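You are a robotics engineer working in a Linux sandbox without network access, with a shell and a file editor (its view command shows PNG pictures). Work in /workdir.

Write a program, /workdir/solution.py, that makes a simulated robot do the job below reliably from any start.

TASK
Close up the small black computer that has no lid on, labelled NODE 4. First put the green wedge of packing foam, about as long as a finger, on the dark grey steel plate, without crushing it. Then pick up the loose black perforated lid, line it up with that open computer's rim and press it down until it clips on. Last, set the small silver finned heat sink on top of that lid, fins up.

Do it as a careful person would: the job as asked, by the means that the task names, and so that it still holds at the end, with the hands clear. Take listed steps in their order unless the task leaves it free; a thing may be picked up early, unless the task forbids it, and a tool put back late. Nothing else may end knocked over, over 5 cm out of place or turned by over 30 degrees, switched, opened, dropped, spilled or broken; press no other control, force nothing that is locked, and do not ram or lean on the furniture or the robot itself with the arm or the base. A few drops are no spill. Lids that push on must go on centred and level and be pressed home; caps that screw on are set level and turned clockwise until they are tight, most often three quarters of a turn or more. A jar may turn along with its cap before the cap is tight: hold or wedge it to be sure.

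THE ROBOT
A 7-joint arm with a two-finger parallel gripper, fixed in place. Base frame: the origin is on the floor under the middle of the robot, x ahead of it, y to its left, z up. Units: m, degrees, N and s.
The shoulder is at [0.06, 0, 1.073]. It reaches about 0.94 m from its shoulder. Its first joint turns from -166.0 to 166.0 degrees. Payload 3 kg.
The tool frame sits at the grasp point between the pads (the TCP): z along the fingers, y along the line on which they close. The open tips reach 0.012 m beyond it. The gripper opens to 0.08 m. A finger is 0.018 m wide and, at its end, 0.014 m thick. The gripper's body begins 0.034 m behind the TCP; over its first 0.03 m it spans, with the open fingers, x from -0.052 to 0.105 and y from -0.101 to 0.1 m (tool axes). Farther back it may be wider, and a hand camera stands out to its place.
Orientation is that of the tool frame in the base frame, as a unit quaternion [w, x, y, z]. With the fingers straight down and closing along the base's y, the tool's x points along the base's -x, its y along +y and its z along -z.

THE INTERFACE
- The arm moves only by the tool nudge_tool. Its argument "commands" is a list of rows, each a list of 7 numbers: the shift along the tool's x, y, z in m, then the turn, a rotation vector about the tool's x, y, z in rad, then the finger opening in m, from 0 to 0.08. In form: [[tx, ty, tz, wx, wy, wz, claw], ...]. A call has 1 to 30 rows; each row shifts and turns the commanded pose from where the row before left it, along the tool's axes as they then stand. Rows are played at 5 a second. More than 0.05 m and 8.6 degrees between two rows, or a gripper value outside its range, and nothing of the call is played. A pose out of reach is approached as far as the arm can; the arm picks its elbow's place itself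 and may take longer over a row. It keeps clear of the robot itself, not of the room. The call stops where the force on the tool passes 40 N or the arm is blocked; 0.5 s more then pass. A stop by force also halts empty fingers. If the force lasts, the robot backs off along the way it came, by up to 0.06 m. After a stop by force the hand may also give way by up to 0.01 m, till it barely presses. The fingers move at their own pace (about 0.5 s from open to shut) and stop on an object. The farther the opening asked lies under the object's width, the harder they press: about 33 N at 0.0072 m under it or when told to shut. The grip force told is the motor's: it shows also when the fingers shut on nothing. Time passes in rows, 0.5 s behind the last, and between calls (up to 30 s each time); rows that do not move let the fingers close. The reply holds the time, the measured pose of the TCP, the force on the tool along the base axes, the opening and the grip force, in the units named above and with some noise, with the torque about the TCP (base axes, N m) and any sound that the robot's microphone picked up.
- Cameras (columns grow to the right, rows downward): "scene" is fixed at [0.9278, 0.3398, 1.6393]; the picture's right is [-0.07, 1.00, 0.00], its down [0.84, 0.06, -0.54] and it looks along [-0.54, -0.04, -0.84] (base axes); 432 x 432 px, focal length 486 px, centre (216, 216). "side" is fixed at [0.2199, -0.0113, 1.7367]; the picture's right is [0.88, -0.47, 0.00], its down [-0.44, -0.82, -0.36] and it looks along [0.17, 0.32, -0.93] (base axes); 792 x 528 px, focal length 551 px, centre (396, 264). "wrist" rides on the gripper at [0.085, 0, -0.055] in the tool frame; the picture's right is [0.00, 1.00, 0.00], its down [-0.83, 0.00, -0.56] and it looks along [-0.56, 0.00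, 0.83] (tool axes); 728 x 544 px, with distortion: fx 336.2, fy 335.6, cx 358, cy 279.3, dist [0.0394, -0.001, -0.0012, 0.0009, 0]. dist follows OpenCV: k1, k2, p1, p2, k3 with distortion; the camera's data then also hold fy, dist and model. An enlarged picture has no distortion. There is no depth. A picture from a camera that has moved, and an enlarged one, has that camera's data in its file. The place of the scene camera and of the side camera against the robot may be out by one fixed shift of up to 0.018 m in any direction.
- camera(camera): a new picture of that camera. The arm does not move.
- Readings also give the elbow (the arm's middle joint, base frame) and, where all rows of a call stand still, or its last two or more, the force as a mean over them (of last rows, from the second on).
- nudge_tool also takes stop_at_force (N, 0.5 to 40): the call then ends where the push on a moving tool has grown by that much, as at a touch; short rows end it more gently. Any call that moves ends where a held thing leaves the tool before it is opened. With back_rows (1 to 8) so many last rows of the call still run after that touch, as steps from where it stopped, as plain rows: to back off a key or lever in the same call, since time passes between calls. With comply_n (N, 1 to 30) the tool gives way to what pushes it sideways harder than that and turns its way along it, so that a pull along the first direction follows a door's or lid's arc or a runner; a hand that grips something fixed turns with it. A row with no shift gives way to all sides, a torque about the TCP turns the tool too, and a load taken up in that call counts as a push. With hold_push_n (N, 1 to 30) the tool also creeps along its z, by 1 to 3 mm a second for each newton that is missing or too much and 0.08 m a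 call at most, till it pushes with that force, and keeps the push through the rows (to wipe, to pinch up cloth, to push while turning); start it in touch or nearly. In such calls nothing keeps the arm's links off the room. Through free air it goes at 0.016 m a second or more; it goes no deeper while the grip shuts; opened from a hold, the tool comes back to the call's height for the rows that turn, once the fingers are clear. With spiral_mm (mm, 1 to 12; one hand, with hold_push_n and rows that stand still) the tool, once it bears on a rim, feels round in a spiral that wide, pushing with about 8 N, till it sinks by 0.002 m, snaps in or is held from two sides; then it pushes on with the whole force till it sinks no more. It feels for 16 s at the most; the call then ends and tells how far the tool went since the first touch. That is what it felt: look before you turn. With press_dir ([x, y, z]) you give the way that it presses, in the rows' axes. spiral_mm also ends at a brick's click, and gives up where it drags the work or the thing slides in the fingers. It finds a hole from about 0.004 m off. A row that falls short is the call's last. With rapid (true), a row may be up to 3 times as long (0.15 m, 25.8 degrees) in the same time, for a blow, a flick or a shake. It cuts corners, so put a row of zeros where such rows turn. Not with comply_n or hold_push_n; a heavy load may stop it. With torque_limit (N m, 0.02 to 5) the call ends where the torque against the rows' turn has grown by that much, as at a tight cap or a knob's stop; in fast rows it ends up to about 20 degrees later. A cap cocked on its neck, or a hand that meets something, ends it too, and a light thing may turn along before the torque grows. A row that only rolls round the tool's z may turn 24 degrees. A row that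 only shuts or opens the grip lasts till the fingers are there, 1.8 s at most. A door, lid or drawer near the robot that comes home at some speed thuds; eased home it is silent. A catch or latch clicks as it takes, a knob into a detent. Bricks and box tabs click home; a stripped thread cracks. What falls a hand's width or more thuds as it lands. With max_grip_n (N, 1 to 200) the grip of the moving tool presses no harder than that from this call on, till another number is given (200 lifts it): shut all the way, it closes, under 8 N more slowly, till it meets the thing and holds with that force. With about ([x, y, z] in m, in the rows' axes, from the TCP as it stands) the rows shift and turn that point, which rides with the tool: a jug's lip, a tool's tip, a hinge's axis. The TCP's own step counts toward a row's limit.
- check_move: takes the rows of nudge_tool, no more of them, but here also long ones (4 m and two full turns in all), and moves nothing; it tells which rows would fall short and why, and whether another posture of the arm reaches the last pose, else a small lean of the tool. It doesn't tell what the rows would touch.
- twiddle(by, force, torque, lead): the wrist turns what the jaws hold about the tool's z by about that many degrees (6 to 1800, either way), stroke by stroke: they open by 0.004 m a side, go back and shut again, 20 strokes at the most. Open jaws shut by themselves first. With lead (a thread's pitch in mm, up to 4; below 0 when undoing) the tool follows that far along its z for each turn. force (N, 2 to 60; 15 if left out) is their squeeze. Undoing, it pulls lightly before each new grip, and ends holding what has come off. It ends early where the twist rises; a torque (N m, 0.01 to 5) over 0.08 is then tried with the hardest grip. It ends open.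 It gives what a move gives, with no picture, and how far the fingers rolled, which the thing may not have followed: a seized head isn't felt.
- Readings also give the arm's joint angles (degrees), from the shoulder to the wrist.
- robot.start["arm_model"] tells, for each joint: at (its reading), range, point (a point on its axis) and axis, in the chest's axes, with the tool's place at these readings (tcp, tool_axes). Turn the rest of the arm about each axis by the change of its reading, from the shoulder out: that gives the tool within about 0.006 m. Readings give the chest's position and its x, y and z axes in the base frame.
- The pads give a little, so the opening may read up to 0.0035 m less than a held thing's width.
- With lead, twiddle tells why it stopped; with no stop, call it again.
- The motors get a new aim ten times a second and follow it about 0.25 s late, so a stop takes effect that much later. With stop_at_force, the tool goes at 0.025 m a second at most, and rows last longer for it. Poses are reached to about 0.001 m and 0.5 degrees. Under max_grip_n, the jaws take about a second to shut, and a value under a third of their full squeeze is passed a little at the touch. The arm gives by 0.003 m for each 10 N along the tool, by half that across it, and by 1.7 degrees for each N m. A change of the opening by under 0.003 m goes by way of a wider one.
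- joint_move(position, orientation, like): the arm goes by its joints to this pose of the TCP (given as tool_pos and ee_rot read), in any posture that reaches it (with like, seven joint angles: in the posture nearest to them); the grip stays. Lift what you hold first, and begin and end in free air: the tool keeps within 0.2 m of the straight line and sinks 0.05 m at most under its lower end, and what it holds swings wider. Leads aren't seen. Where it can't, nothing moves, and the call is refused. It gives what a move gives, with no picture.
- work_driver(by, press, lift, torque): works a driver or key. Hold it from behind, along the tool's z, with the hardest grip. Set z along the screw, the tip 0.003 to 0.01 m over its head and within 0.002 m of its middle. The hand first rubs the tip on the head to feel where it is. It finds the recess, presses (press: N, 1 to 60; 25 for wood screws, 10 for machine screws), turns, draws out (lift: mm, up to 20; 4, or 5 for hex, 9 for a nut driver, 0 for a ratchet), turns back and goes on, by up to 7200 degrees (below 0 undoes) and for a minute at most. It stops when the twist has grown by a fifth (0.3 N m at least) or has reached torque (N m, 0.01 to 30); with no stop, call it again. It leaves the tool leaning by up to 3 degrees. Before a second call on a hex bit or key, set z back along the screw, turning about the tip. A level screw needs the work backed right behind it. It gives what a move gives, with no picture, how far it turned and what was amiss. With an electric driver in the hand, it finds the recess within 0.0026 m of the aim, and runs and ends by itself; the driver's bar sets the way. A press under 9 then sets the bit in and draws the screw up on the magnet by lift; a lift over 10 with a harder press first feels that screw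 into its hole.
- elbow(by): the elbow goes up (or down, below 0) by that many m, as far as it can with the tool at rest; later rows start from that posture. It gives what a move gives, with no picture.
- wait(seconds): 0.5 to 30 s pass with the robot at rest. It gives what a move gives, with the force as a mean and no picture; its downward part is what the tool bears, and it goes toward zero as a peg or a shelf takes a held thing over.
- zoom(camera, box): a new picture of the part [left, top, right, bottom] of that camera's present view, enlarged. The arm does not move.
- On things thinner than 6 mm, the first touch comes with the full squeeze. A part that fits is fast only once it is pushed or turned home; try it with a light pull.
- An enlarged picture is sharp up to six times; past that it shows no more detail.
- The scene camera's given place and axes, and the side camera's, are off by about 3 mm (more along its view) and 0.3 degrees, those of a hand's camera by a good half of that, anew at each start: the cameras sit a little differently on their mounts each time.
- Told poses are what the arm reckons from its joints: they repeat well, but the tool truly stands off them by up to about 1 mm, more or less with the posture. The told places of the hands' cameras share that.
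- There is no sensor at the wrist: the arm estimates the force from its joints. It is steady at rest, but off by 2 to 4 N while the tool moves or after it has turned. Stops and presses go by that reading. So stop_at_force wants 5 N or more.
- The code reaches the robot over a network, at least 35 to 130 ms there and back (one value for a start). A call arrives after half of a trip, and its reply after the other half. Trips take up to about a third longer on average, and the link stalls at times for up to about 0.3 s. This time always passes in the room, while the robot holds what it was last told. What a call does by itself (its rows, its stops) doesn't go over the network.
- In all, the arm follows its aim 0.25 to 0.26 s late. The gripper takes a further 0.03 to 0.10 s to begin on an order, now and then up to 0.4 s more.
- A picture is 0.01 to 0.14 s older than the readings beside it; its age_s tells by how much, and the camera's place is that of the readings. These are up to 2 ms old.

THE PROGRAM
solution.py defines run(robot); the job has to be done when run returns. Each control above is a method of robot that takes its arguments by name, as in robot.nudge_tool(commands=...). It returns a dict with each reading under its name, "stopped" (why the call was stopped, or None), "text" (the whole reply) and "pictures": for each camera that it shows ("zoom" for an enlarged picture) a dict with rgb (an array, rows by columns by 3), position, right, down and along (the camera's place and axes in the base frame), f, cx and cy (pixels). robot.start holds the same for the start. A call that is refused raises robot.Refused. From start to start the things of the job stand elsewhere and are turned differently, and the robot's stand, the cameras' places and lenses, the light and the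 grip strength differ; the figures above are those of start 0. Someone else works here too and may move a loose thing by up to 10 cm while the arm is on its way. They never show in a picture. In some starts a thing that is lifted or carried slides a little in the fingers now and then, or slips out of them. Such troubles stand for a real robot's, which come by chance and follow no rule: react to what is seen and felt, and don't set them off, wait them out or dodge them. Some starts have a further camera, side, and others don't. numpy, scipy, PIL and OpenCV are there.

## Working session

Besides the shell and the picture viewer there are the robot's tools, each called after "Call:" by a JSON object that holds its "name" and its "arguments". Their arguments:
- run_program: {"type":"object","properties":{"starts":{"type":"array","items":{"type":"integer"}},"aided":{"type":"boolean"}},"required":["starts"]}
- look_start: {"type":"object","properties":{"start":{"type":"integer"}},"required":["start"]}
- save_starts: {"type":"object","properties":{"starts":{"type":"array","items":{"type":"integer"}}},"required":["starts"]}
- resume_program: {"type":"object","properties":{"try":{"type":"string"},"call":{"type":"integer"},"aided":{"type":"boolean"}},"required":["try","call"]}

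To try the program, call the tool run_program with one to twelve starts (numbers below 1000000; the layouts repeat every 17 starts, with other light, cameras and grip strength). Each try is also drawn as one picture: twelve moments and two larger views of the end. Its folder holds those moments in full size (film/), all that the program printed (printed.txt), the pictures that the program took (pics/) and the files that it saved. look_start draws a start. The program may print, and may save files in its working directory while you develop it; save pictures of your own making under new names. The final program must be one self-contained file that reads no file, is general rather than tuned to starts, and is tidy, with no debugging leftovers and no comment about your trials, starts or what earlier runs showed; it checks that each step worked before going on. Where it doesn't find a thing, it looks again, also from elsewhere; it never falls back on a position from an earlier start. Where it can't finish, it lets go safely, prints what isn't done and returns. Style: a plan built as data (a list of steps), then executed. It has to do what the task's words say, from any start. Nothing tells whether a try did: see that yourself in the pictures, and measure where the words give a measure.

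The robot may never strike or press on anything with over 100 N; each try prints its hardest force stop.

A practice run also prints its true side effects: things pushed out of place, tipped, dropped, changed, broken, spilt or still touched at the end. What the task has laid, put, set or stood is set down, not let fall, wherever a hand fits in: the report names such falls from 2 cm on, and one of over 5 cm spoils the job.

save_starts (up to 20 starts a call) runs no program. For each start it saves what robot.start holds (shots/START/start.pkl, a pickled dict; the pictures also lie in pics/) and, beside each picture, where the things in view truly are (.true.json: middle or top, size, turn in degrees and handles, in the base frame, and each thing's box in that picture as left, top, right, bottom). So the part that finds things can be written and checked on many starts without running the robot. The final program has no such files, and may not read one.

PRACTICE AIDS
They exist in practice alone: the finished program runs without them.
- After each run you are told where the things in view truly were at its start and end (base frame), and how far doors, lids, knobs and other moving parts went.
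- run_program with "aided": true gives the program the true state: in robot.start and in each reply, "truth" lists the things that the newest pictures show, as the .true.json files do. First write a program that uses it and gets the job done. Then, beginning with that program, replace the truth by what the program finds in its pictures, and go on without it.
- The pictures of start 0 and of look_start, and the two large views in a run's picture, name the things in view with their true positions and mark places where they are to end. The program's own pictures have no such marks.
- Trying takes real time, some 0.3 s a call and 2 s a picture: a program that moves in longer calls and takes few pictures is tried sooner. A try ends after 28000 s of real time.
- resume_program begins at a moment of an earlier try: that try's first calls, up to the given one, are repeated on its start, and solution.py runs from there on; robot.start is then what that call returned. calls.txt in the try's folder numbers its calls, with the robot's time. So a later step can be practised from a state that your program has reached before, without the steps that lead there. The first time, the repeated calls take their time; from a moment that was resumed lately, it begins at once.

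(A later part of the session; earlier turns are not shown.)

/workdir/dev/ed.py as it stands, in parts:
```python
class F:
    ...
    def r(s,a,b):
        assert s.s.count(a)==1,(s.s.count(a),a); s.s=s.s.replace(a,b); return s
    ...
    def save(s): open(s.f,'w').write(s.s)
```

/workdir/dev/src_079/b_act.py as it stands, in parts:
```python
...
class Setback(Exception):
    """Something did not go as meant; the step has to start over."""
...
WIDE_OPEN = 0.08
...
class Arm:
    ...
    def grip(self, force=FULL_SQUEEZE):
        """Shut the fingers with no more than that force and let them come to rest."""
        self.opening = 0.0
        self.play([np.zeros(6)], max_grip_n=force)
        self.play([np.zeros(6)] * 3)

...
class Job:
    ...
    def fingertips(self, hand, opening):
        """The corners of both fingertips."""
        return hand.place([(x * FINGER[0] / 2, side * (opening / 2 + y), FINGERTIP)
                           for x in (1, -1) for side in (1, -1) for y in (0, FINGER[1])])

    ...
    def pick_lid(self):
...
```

```bash
cd /workdir/dev && python3 - <<'E'
from ed import F
F('b_act.py').r('''            raise Setback("the fingers do not come down beside the lid")
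        arm.grip()
        if arm.snapped:''','''            raise Setback("the fingers do not come down beside the lid")
        self.bench = min(self.bench, self.fingertips(arm.pose, WIDE_OPEN)[:, 2].min())
        arm.grip()
        if arm.snapped:''').r('''    def pick_lid(self):
        arm = self.arm
''','''    def pick_lid(self):
        """It is so flat that the fingertips go down to the bench, which also checks the bench's height."""
        arm = self.arm
''').save()
E
cd /workdir && ./build.sh final && awk 'length>120' solution.py && grep -n -i -E "trial|start [0-9]|debug|truth|pickle|open\(|TODO" solution.py; sed -n 1,280p src/a_see.py
```

```text
1532 solution.py
382:    def misses(trial):
384:            ((view.pixels(model(view, trial)[0][used]) - pixels[used]) * normals[used]).sum(1)
394:        offsets = least_squares(lambda trial: np.r_[soften(misses(trial), reach / 6), trial / doubt],
411:        trial = moved(offsets)
412:        points, outward, on_outline = shape.outline(trial.inverse().place(view.eye)[None])
413:        return trial.place(points[0]), outward[0] @ trial.R.T, on_outline[0]
1018:        is_open = any(self.looks_open(view) for view in views)
1044:    def looks_open(self, view):
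1409:        if self.looks_open(view):
"""Close up the open computer: foam wedge onto the steel plate, lid clipped on, heat sink on top.

The fixed cameras tell roughly where things are, the wrist camera measures each thing just before
the hand goes to it, and touch and sound confirm the rest. PLAN, at the end, lists the steps.
Units are metres, degrees and newtons; places are in the base frame unless a name says otherwise.
"""
from collections import namedtuple

import cv2
import numpy as np
from scipy.optimize import least_squares
from scipy.spatial.transform import Rotation, Slerp

UP = np.array([0.0, 0.0, 1.0])


# ---------------------------------------------------------------------------------- geometry

def turn(vector):
    """Rotation matrix (or a stack of them) for a rotation vector in degrees."""
    return Rotation.from_rotvec(np.radians(vector)).as_matrix()


def unit(vector):
    return vector / (np.linalg.norm(vector, axis=-1, keepdims=True) + 1e-12)


def ramp(value, low, high):
    """0 at low, 1 at high, linear in between."""
    return np.clip((value - low) / (high - low), 0.0, 1.0)


def apart(a, b):
    """Horizontal distance."""
    return np.linalg.norm((a - b)[..., :2], axis=-1)


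def heading(vector):
    return np.degrees(np.arctan2(vector[1], vector[0]))


def at_height(point, z):
    return np.array([point[0], point[1], z])


def best(entries):
    """Of tuples that begin with a score, the one with the highest."""
    return max(entries, key=lambda entry: entry[0])


class Pose(namedtuple("Pose", "p R")):
    """The middle p and the axes (the columns of R) of a thing or of the tool."""

    def place(self, local):
        return self.p + np.asarray(local) @ self.R.T

    def carry(self, local_pose):
        return Pose(self.place(local_pose.p), self.R @ local_pose.R)

    def inverse(self):
        return Pose(-self.p @ self.R, self.R.T)

    @property
    def yaw(self):
        return heading(self.R[:, 0])

    @property
    def tilt(self):
        return np.degrees(np.arccos(min(1.0, abs(self.R[2, 2]))))


class Prism:
    """A convex upright prism with rounded corners: points along its edges, each with the normals
    of the two faces that meet there, and points inside it."""

    def __init__(self, corners, height, radius=0.0):
        corners = np.c_[corners, np.zeros(len(corners))]
        sides = np.roll(corners, -1, axis=0) - corners
        lengths, normals = np.linalg.norm(sides, axis=1), np.cross(unit(sides), UP)
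        edges = []
        for i, (corner, length, normal) in enumerate(zip(corners, lengths, normals)):
            gap = (radius + 0.001) / length
            for cap in (UP, -UP):
                edges += [(corner + s * sides[i] + cap * height / 2, normal, cap, 0.0)
                          for s in np.linspace(gap, 1 - gap, 3 * round(32 * length / lengths.sum()))]
            axis = corner - radius * (normal + normals[i - 1])
            edges += [(axis + s * height * UP, normal, normals[i - 1], radius)
                      for s in np.linspace(-0.4, 0.4, 3 * round(20 * height / lengths.sum()))]
        self.edges = [np.array(column) for column in zip(*edges)]
        ring = np.linspace(corners, corners + sides, 3, endpoint=False).reshape(-1, 3)
        self.core = np.r_[0.65 * ring, 0.3 * corners]
        self.vertices = np.r_[corners + UP * height / 2, corners - UP * height / 2]
        self.width, self.length = sorted(np.ptp(corners[:, :2], axis=0))
        self.height = height

    @classmethod
    def box(cls, length, width, height, radius=0.0):
        signs = np.array([(1, 1), (-1, 1), (-1, -1), (1, -1)])
        return cls(signs * (length / 2, width / 2), height, radius)

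    def covers(self, local, margin=0.0):
        """Whether points in the prism's frame are over or under the box round it."""
        return (np.abs(local[..., :2]) < self.vertices[:, :2].max(0) + margin).all(-1)

    def outline(self, eyes, every=1):
        """For eyes (n, 3) in the prism's frame: edge points, the direction that leads out of the
        silhouette at each, and whether each lies on the silhouette."""
        points, one, other, radii = (column[every // 2::every] for column in self.edges)
        to_one, to_other = (eyes @ face.T - (points * face).sum(1) for face in (one, other))
        outward = unit(np.abs(to_other)[..., None] * one + np.abs(to_one)[..., None] * other)
        return points + radii[:, None] * outward, outward, (to_one > 0) != (to_other > 0)


# ---------------------------------------------------------------------------------- pictures

class View:
    """A picture with its camera. Colours are NaN where the picture shows nothing of use."""

    def __init__(self, picture, shift=0.0):
        self.eye = np.array(picture["position"], float) + shift
        self.axes = np.array([picture[key] for key in ("right", "down", "along")], float)
        self.focal = np.array([picture["f"], picture.get("fy", picture["f"])], float)
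        self.centre = np.array([picture["cx"], picture["cy"]], float) - 0.5
        self.dist = picture.get("dist")
        self.rgb = cv2.GaussianBlur(np.asarray(picture["rgb"], np.float32), (0, 0), 0.7)

    @property
    def pose(self):
        return Pose(self.eye, Rotation.from_matrix(self.axes.T).as_matrix())

    def aim(self, z, through=None):
        """Where the camera's axis, or its line of sight through a point, is at the height z."""
        sight = self.axes[2] if through is None else through - self.eye
        return self.eye + sight * (z - self.eye[2]) / sight[..., 2:]

    def balance(self, cast):
        """Take that much greenness (one number, or one for each pixel) out of the picture."""
        self.rgb[..., 1] = (self.rgb[..., 1] + 8) * np.exp(-cast) - 8
        return self

    def pixels(self, points):
        x, y, depth = np.moveaxis((points - self.eye) @ self.axes.T, -1, 0)
        depth = np.maximum(depth, 0.3 * np.hypot(x, y) + 1e-6)
        x, y = x / depth, y / depth
        if self.dist is not None:
            k1, k2, p1, p2, k3 = map(float, self.dist)
            r2 = x * x + y * y
            gain = 1 + r2 * (k1 + r2 * (k2 + r2 * k3)) + 2 * (p1 * y + p2 * x)
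            x, y = x * gain + p2 * r2, y * gain + p1 * r2
        return np.stack([x, y], -1) * self.focal + self.centre

    def read(self, pixels):
        return cv2.remap(self.rgb, pixels.astype(np.float32), None, cv2.INTER_LINEAR,
                         borderMode=cv2.BORDER_CONSTANT, borderValue=(np.nan,) * 3)

    def colours(self, points):
        """Logarithmic colours at a 2-D array of places."""
        return np.log(self.read(self.pixels(points)) + 8)

    def silhouette(self, points):
        mask = np.zeros(self.rgb.shape[:2], np.uint8)
        cv2.fillConvexPoly(mask, cv2.convexHull(np.round(self.pixels(points)).astype(np.int32)), 1)
        return mask > 0

    def hide(self, points):
        self.rgb[self.silhouette(points)] = np.nan

    def grain(self, point):
        """The size of a pixel at that place."""
        return np.linalg.norm(point - self.eye) / self.focal[0]

    def edges(self, points, outward, reach):
        """The strongest dark-to-bright edge within reach (pixels) of each point: where it is,
        its normal in the picture, and whether it is distinct."""
        pixels = self.pixels(points)
        ahead = self.pixels(points + 0.001 * outward) - pixels
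        along = self.pixels(points + 0.001 * np.cross(outward, unit(points - self.eye))) - pixels
        normals = unit(along[:, ::-1] * (1, -1))
        normals *= np.sign((normals * ahead).sum(-1, keepdims=True))
        steps = np.arange(-reach - 1, reach + 1.25, 0.5)
        profile = self.read(pixels[:, None] + steps[:, None] * normals[:, None]) @ LUMINANCE
        dark, bright = np.maximum(profile[:, :-4], 0), np.maximum(profile[:, 4:], 0)
        contrast = np.nan_to_num((bright - dark) / (bright + dark + 20))
        rise = np.nan_to_num(bright ** GAMMA - dark ** GAMMA)
        steps = steps[2:-2]
        offset = steps[contrast.argmax(1)]
        for _ in range(2):
            weight = np.maximum(rise, 0) ** 2 * ramp(np.abs(steps - offset[:, None]), 2.5, 2.0)
            offset = (weight * steps).sum(1) / (weight.sum(1) + 1e-9)
        distinct = (contrast.max(1) > 0.08) & np.isfinite(profile).all(1)
        return pixels + offset[:, None] * normals, normals, distinct


def grid(centre, radius, step):
    """A level square of places around centre."""
    ticks = np.arange(-radius, radius + step / 2, step)
    x, y = np.meshgrid(ticks, ticks)
    return centre + np.stack([x, y, np.zeros_like(x)], -1)


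def local_mean(values, width):
    """Mean over a window so many cells wide, leaving out NaN."""
    known = np.isfinite(values).astype(np.float32)
    total, share = (cv2.GaussianBlur(a, (0, 0), width / 3.5) for a in (np.nan_to_num(values), known))
    return np.where(known > 0, total / (share + 1e-6), np.nan)


def peaks(places, values, spacing, count):
    """The places of the highest values, at least spacing apart."""
    values, found = np.nan_to_num(values, nan=-np.inf), []
    while len(found) < count and np.isfinite(values.max()):
        found.append(places[np.unravel_index(values.argmax(), values.shape)])
        values[apart(places, found[-1]) < spacing] = -np.inf
    return found


LUMINANCE = np.float32([0.5, 0.4, 0.1])
GAMMA = 2.2                        # turns pixel values into light, in which blur is even
MAT_GREEN = 0.07                   # the mat's greenness in a view without a colour cast


def darkness(colours):
    return -colours @ LUMINANCE


def greenness(colours):
    return colours @ np.float32([-0.65, 1.0, -0.35])


def greyness(colours):
    """High for grey, low for the warm brown of the bench."""
    return colours[..., 1] - colours[..., 0]


def coolness(colours):
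    """High for bare metal, low for the bench."""
    return colours[..., 2] - colours[..., 0]


# ---------------------------------------------------------------------------------- the things

def dark_edge(inside, outside):
    darker = darkness(inside) - darkness(outside)
    return np.tanh(np.maximum(darker - 0.1, 0) / 0.5) * ramp(darkness(inside), -4.7, -4.1)


def steel_edge(inside, outside):
    darker = darkness(inside) - darkness(outside)
    return (ramp(greyness(inside) - greyness(outside), 0.015, 0.08) * ramp(darker, -0.45, -0.2)
            * ramp(greenness(inside), 0.06, 0.03))


def steel_colour(colours):
    bench = np.nanmedian(colours, axis=(0, 1))
    return steel_edge(colours, bench) * ramp(darkness(colours) - darkness(bench), 1.3, 1.0)


def foam_colour(colours):
    """Greener than the bench and the plate, less so than a circuit board."""
    green = greenness(colours)
    return ramp(green, 0.028, 0.052) * ramp(green, 0.25, 0.2) * ramp(colours[..., 1], 3.4, 3.8)


def foam_edge(inside, outside):
    return foam_colour(inside) * (1 - foam_colour(outside))


def silver_edge(inside, outside):
    """Bare metal mirrors the room, so any change of colour may be its edge."""
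    step = inside - outside
    return ramp(np.abs(coolness(step)) + np.abs(greenness(step)) + np.abs(darkness(step)) / 8, 0.05, 0.25)


def plain_core(core, rim):
    return ramp(np.abs(darkness(core) - darkness(rim)), 0.7, 0.35)


def open_core(core, rim):
    """An open computer shows some green board or green foam, where a closed one is black."""
    return ramp(masked_mean(ramp(greenness(core), 0.0, 0.04), True), 0.1, 0.4)[:, None]
```

```bash
cd /workdir && sed -n 280,530p src/a_see.py
```

```text
    return ramp(masked_mean(ramp(greenness(core), 0.0, 0.04), True), 0.1, 0.4)[:, None]


def silver_core(core, rim):
    return ramp(coolness(core) - coolness(rim), -0.25, -0.1)


def foam_core(core, rim):
    return foam_colour(core)


# cue: the colour measure in which it stands out; edge, core: how well colours suit it (0 to 1);
# blur: how many pixels its outline is smeared; enough: the likeness from which it counts as seen.
Thing = namedtuple("Thing", "name shape cue edge core blur enough")

PLATE = Thing("steel plate", Prism.box(0.110, 0.250, 0.005),
              steel_colour, steel_edge, plain_core, 3.5, 0.8)
LID = Thing("lid", Prism.box(0.094, 0.067, 0.00255, 0.0032),
            darkness, dark_edge, plain_core, 1.5, 0.6)
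CASE = Thing("open computer", Prism.box(0.094, 0.067, 0.0235, 0.0032),
             darkness, dark_edge, open_core, 1.5, 0.4)
CLOSED = Thing("closed computer", Prism.box(0.094, 0.067, 0.02605, 0.0032),
               darkness, dark_edge, plain_core, 1.5, 0.3)
WEDGE = Thing("foam wedge",
              Prism([(-0.0223, -0.0118), (0.008, -0.0123), (0.040, -0.0108), (0.0275, -0.0008),
                     (0.0122, 0.0112), (-0.023, 0.0122)], 0.018, 0.001),
              foam_colour, foam_edge, foam_core, 2.0, 0.55)
SINK = Thing("heat sink", Prism.box(0.028, 0.028, 0.011),
             coolness, silver_edge, silver_core, 2.0, 0.57)
FIN_PITCH = 0.0038
FAINT_FINS = 0.5                   # the likeness to the heat sink that is worth a closer look
PART_OF_PLATE = 0.54               # the likeness that will do in a view too close to show all of it


def masked_mean(values, mask):
    mask = mask & np.isfinite(values)
    return np.where(mask, values, 0).sum(1) / np.maximum(mask.sum(1), 1)


def likeness(view, thing, middles, axes, band):
    """How well the view bears out each pose of the thing, from 0 to 1. Colours are compared a
    band inside and outside of the silhouette; what is out of sight counts as doubtful."""
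    def colours(local):
        return view.colours(middles[:, None] + local @ axes.transpose(0, 2, 1))

    eyes = np.einsum("ni,nij->nj", view.eye - middles, axes)
    points, outward, on_outline = thing.shape.outline(eyes, every=3)
    band = max(band, thing.blur * view.grain(middles[0]))
    inside, outside = colours(points - band * outward), colours(points + band * outward)
    edge = masked_mean(np.nan_to_num(thing.edge(inside, outside), nan=0.4), on_outline)
    rim = masked_mean(inside, on_outline[..., None])[:, None]
    return edge * masked_mean(thing.core(colours(thing.shape.core), rim), True)


def search(views, thing, seeds, shift, rise, yaw=180.0, tilt=0.0, count=300):
    """The best (likeness, pose) near the seed poses, by a random search that narrows. The other
    arguments tell how far off the seeds may be; height changes along the line of sight."""
    random = np.random.default_rng(0)
    seed_middles, seed_axes = np.array([s.p for s in seeds]), np.array([s.R for s in seeds])
    sight = views[-1].eye - seed_middles
    doubt = np.array([shift, shift, rise, tilt, tilt, yaw])
    per_length = np.array([sight[0, 2], 120.0, 120.0, 80.0]) / thing.shape.length
    origins = np.arange(4 * count) % len(seeds)
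    offsets = random.normal(size=(len(origins), 6)) * doubt
    offsets[:len(seeds)] = 0
    for spread in np.geomspace(0.7 * shift, 0.5 * views[-1].grain(seed_middles[0]), 10):
        middles = (seed_middles[origins] + offsets[:, :3] * (1, 1, 0)
                   + offsets[:, 2:3] * (sight / sight[:, 2:])[origins])
        axes = turn(offsets[:, 3:] * (1, 1, 0)) @ turn(offsets[:, 3:] * UP) @ seed_axes[origins]
        band = np.clip(spread, 0.0012, thing.shape.width / 5)
        scores = np.mean([likeness(view, thing, middles, axes, band) for view in views], axis=0)
        order = np.argsort(0.004 * ((offsets / (doubt + 1e-9))[:, :5] ** 2).sum(1) - scores)
        kept = np.resize(order[:count // 12], count)
        noise = random.normal(size=(count, 6)) * np.minimum(doubt, spread * np.r_[1, 1, per_length])
        noise[:count // 12] = 0
        origins, offsets = origins[kept], offsets[kept] + 0.6 * noise
    return scores[order[0]], Pose(middles[order[0]], axes[order[0]])


def spot(view, thing, z, allowed, rise, count=10):
    """Candidates (likeness, pose) for a thing that lies about level, at about the height z and
    in an allowed place, the best first."""
    shape = thing.shape
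    step = shape.width / 8
    places = grid(z * UP, 1.0, step)
    colours = view.colours(places)
    colours[~allowed(places)] = np.nan
    if np.isnan(colours).all():
        return []
    cue = thing.cue(colours)
    stands_out = local_mean(cue, shape.width / step) - local_mean(cue, 1.6 * shape.length / step)
    found = [search([view], thing, [Pose(place, np.eye(3))], shape.length / 7, rise, count=150)
             for place in peaks(places, stands_out, shape.length * 0.7, count)]
    return sorted((entry for entry in found if allowed(entry[1].p)), key=lambda entry: -entry[0])


def fit_edges(views, model, doubt, reaches):
    """Least-squares fit of a model to dark-to-bright edges. model(view, offsets) gives points and
    their directions to the bright side; doubt is how large each offset is likely to be. Returns
    the offsets and the share of the visible points that have an edge on them."""
    offsets, doubt = np.zeros(len(doubt)), np.array(doubt, float)

    def misses(trial):
        return np.concatenate([
            ((view.pixels(model(view, trial)[0][used]) - pixels[used]) * normals[used]).sum(1)
            for view, pixels, normals, used in found])

    for reach in reaches:
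        found, visible = [], 0
        for view in views:
            points, outward, wanted = model(view, offsets)
            pixels, normals, distinct = view.edges(points, outward, reach)
            found.append((view, pixels, normals, wanted & distinct))
            visible += (wanted & np.isfinite(view.colours(points[None])[0, :, 0])).sum()
        offsets = least_squares(lambda trial: np.r_[soften(misses(trial), reach / 6), trial / doubt],
                                offsets, x_scale=doubt, max_nfev=20).x
    return offsets, (np.abs(misses(offsets)) < 1.8).sum() / max(visible, 12)


def soften(misses, scale):
    """Residuals whose squares give the Cauchy loss, so that stray edges count little."""
    return np.sign(misses) * scale * np.sqrt(np.log1p((misses / scale) ** 2))


def refine(views, shape, pose, doubt, reaches=(8, 4, 3)):
    """(share, pose) of a black thing fitted to its outline. doubt tells how far it may be shifted
    along and turned about its own axes."""
    def moved(offsets):
        return pose.carry(Pose(offsets[:3], turn(offsets[3:])))

    def model(view, offsets):
        trial = moved(offsets)
        points, outward, on_outline = shape.outline(trial.inverse().place(view.eye)[None])
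        return trial.place(points[0]), outward[0] @ trial.R.T, on_outline[0]

    offsets, share = fit_edges(views, model, doubt, reaches)
    return share, moved(offsets)


def cover_overhang(views, blacks, squared):
    """The level pose of the lid, as near to squared as may be, that covers the most of what the
    views show as dark as their blacks, and the least of the rest."""
    places = grid(squared.p, 0.12, 0.001)
    votes = np.mean([np.nan_to_num(2 * ramp(darkness(view.colours(places)) - black, -0.55, -0.25) - 1)
                     for view, black in zip(views, blacks)], axis=0)
    toll = 12000 * apart(places, squared.p) + 1e6 * (apart(places, squared.p) > 0.04)
    found = []
    for yaw in range(-30, 31, 2):
        axes = turn(yaw * UP) @ squared.R
        footprint = LID.shape.covers(grid(np.zeros(3), 0.06, 0.001) @ axes)
        gain = cv2.filter2D(np.float32(votes), -1, np.float32(footprint)) - toll - 5 * abs(yaw)
        found.append((gain.max(), Pose(peaks(places, gain, 0, 1)[0], axes)))
    return best(found)[1]


def find_fins(view, centre, radius):
    """(likeness, pose) of the square of even stripes that upright fins make, for a heat sink whose
    middle is as high as centre."""
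    step = FIN_PITCH / 4.2
    window = (round(SINK.shape.width / step) | 1,) * 2
    lift = 0.35 * SINK.shape.height * UP
    places = grid(centre + lift, radius + SINK.shape.width, step)
    shade = darkness(view.colours(places))
    detail = np.clip(np.nan_to_num(shade - local_mean(shade, 7)), -0.12, 0.12)
    energy = cv2.blur(detail * detail, window) + 0.045 ** 2
    within = apart(places, centre) <= radius
    ticks = 2j * np.pi * np.arange(len(places)) * step / FIN_PITCH

    def strongest(angle):
        across = turn(angle * UP)[:, 1]
        wave = detail * np.outer(*np.exp(across[[1, 0], None] * ticks).astype(np.complex64))
        power = cv2.blur(wave.real, window) ** 2 + cv2.blur(wave.imag, window) ** 2
        evenness = np.sqrt(2 * power / energy)
        cell = np.unravel_index((cv2.blur(evenness, (7, 7)) * within).argmax(), evenness.shape)
        return evenness[cell], angle, cell

    _, angle, _ = max(map(strongest, range(0, 180, 5)))
    evenness, angle, cell = max(map(strongest, range(angle - 3, angle + 4)))
    return evenness, Pose(places[cell] - lift, turn(angle * UP))


def spot_sink(view, centre, radius):
    """(likeness, pose) of the heat sink around centre, judged by its stripes and its outline."""
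    squares = spot(view, SINK, centre[2], lambda places: apart(places, centre) < radius, 0.0, 3)
    found = []
    for _, seed in [find_fins(view, centre, radius)] + squares[:2]:
        evenness, fins = find_fins(view, seed.p, 0.005)
        outline, square = search([view], SINK, [fins], 0.003, 0.0, yaw=0.0, count=60)
        found.append((0.7 * evenness + 0.3 * outline, Pose((fins.p + 2 * square.p) / 3, fins.R)))
    return best(found)


def surface_height(views, centre, heights):
    """The height at which two views agree best about the pattern around centre, and how well."""
    def agreement(z):
        places = grid(at_height(centre, z), 0.15, 0.0015)
        shades = [darkness(view.colours(places)) for view in views]
        a, b = (np.clip(np.nan_to_num(shade - local_mean(shade, 12)), -0.1, 0.1) for shade in shades)
        return (a * b).sum() / np.sqrt((a * a).sum() * (b * b).sum() + 1e-9)

    z = max(heights, key=agreement)
    z = max(z + np.linspace(-0.006, 0.006, 25), key=agreement)
    return z, agreement(z)


def green_cast(view, case):
    """How much too green the view shows the mat round the open computer."""
    places = grid(case.p - UP * CASE.shape.height / 2, 0.09, 0.003)
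    green = local_mean(greenness(view.colours(places)), 3)[np.abs(apart(places, case.p) - 0.072) < 0.012]
    return np.nanpercentile(green, 75) - MAT_GREEN if np.isfinite(green).any() else 0.0


class Mat:
    """The raised green mat that the computers stand on. Where the picture ends near the open
    computer, the mat is taken to go on."""

    def __init__(self, view, case, true_middle):
        """case is the open computer as that view shows it; its true middle corrects the view."""
        places = grid(case.p - UP * CASE.shape.height / 2, 0.7, 0.004)
        colours = view.colours(places)
        green = local_mean(greenness(colours), 3)
        beside = np.abs(apart(places, case.p) - 0.07) < 0.012
        threshold = 0.65 * (MAT_GREEN + green_cast(view, case)) + 0.35 * np.nanpercentile(green, 30)
        mask = cv2.morphologyEx(np.uint8(green > threshold), cv2.MORPH_OPEN, np.ones((3, 3)))
        _, labels = cv2.connectedComponents(cv2.dilate(mask | beside, np.ones((7, 7))))
        ours = (labels == labels[beside][0]) & (mask > 0)
        unseen = np.isnan(green) & (apart(places, case.p) < 0.25)
        points = np.r_[places[ours | unseen], case.place(CASE.shape.vertices)]
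        points += true_middle - view.aim(true_middle[2], case.p)
        self.outline = cv2.convexHull(np.float32(points[:, :2]))[:, 0]

    def trim(self, view, case, way):
        """Cut it back to the edge that a close view shows that way from the open computer."""
        foot = case.place(np.linspace(-1, 1, 9)[:, None] * (0.04, 0, 0) - UP * CASE.shape.height / 2)
        distances = np.arange(0.04, 0.2, 0.002)
        green = greenness(view.colours(foot[:, None] + np.outer(distances, way))) - MAT_GREEN / 2
        edge = distances[np.median(np.nan_to_num(green, nan=0.001), axis=0).cumsum().argmax()] + 0.002
        beyond = np.maximum((self.outline - case.p[:2]) @ way[:2] - edge, 0)
        self.outline = cv2.convexHull(np.float32(self.outline - np.outer(beyond, way[:2])))[:, 0]

    def gap(self, points):
        """How far the points are outside of the mat; below 0 over it."""
        sides = unit(np.roll(self.outline, -1, axis=0) - self.outline)
        normals = sides[:, ::-1] * (1, -1)
        return (points[..., :2] @ normals.T - (self.outline * normals).sum(1)).max(-1)
```

```bash
cd /workdir && sed -i 's/\btrial\b/guess/g' src/a_see.py && ./build.sh final && awk 'length>120' solution.py; grep -n "guess" src/a_see.py; cp -r src dev/src_080; cp solution.py dev/final_080.py; tail -5 solution.py
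```

```text
1532 solution.py
382:    def misses(guess):
384:            ((view.pixels(model(view, guess)[0][used]) - pixels[used]) * normals[used]).sum(1)
394:        offsets = least_squares(lambda guess: np.r_[soften(misses(guess), reach / 6), guess / doubt],
411:        guess = moved(offsets)
412:        points, outward, on_outline = shape.outline(guess.inverse().place(view.eye)[None])
413:        return guess.place(points[0]), outward[0] @ guess.R.T, on_outline[0]
        if not carry_out(job, step):
            carry_out(job, GIVE_UP)
            print("Not done: " + "; ".join(left.what for left in PLAN[number:]) + ".")
            return
    print("Done: the wedge is on the plate, the lid is clipped on and the heat sink stands on it.")
```

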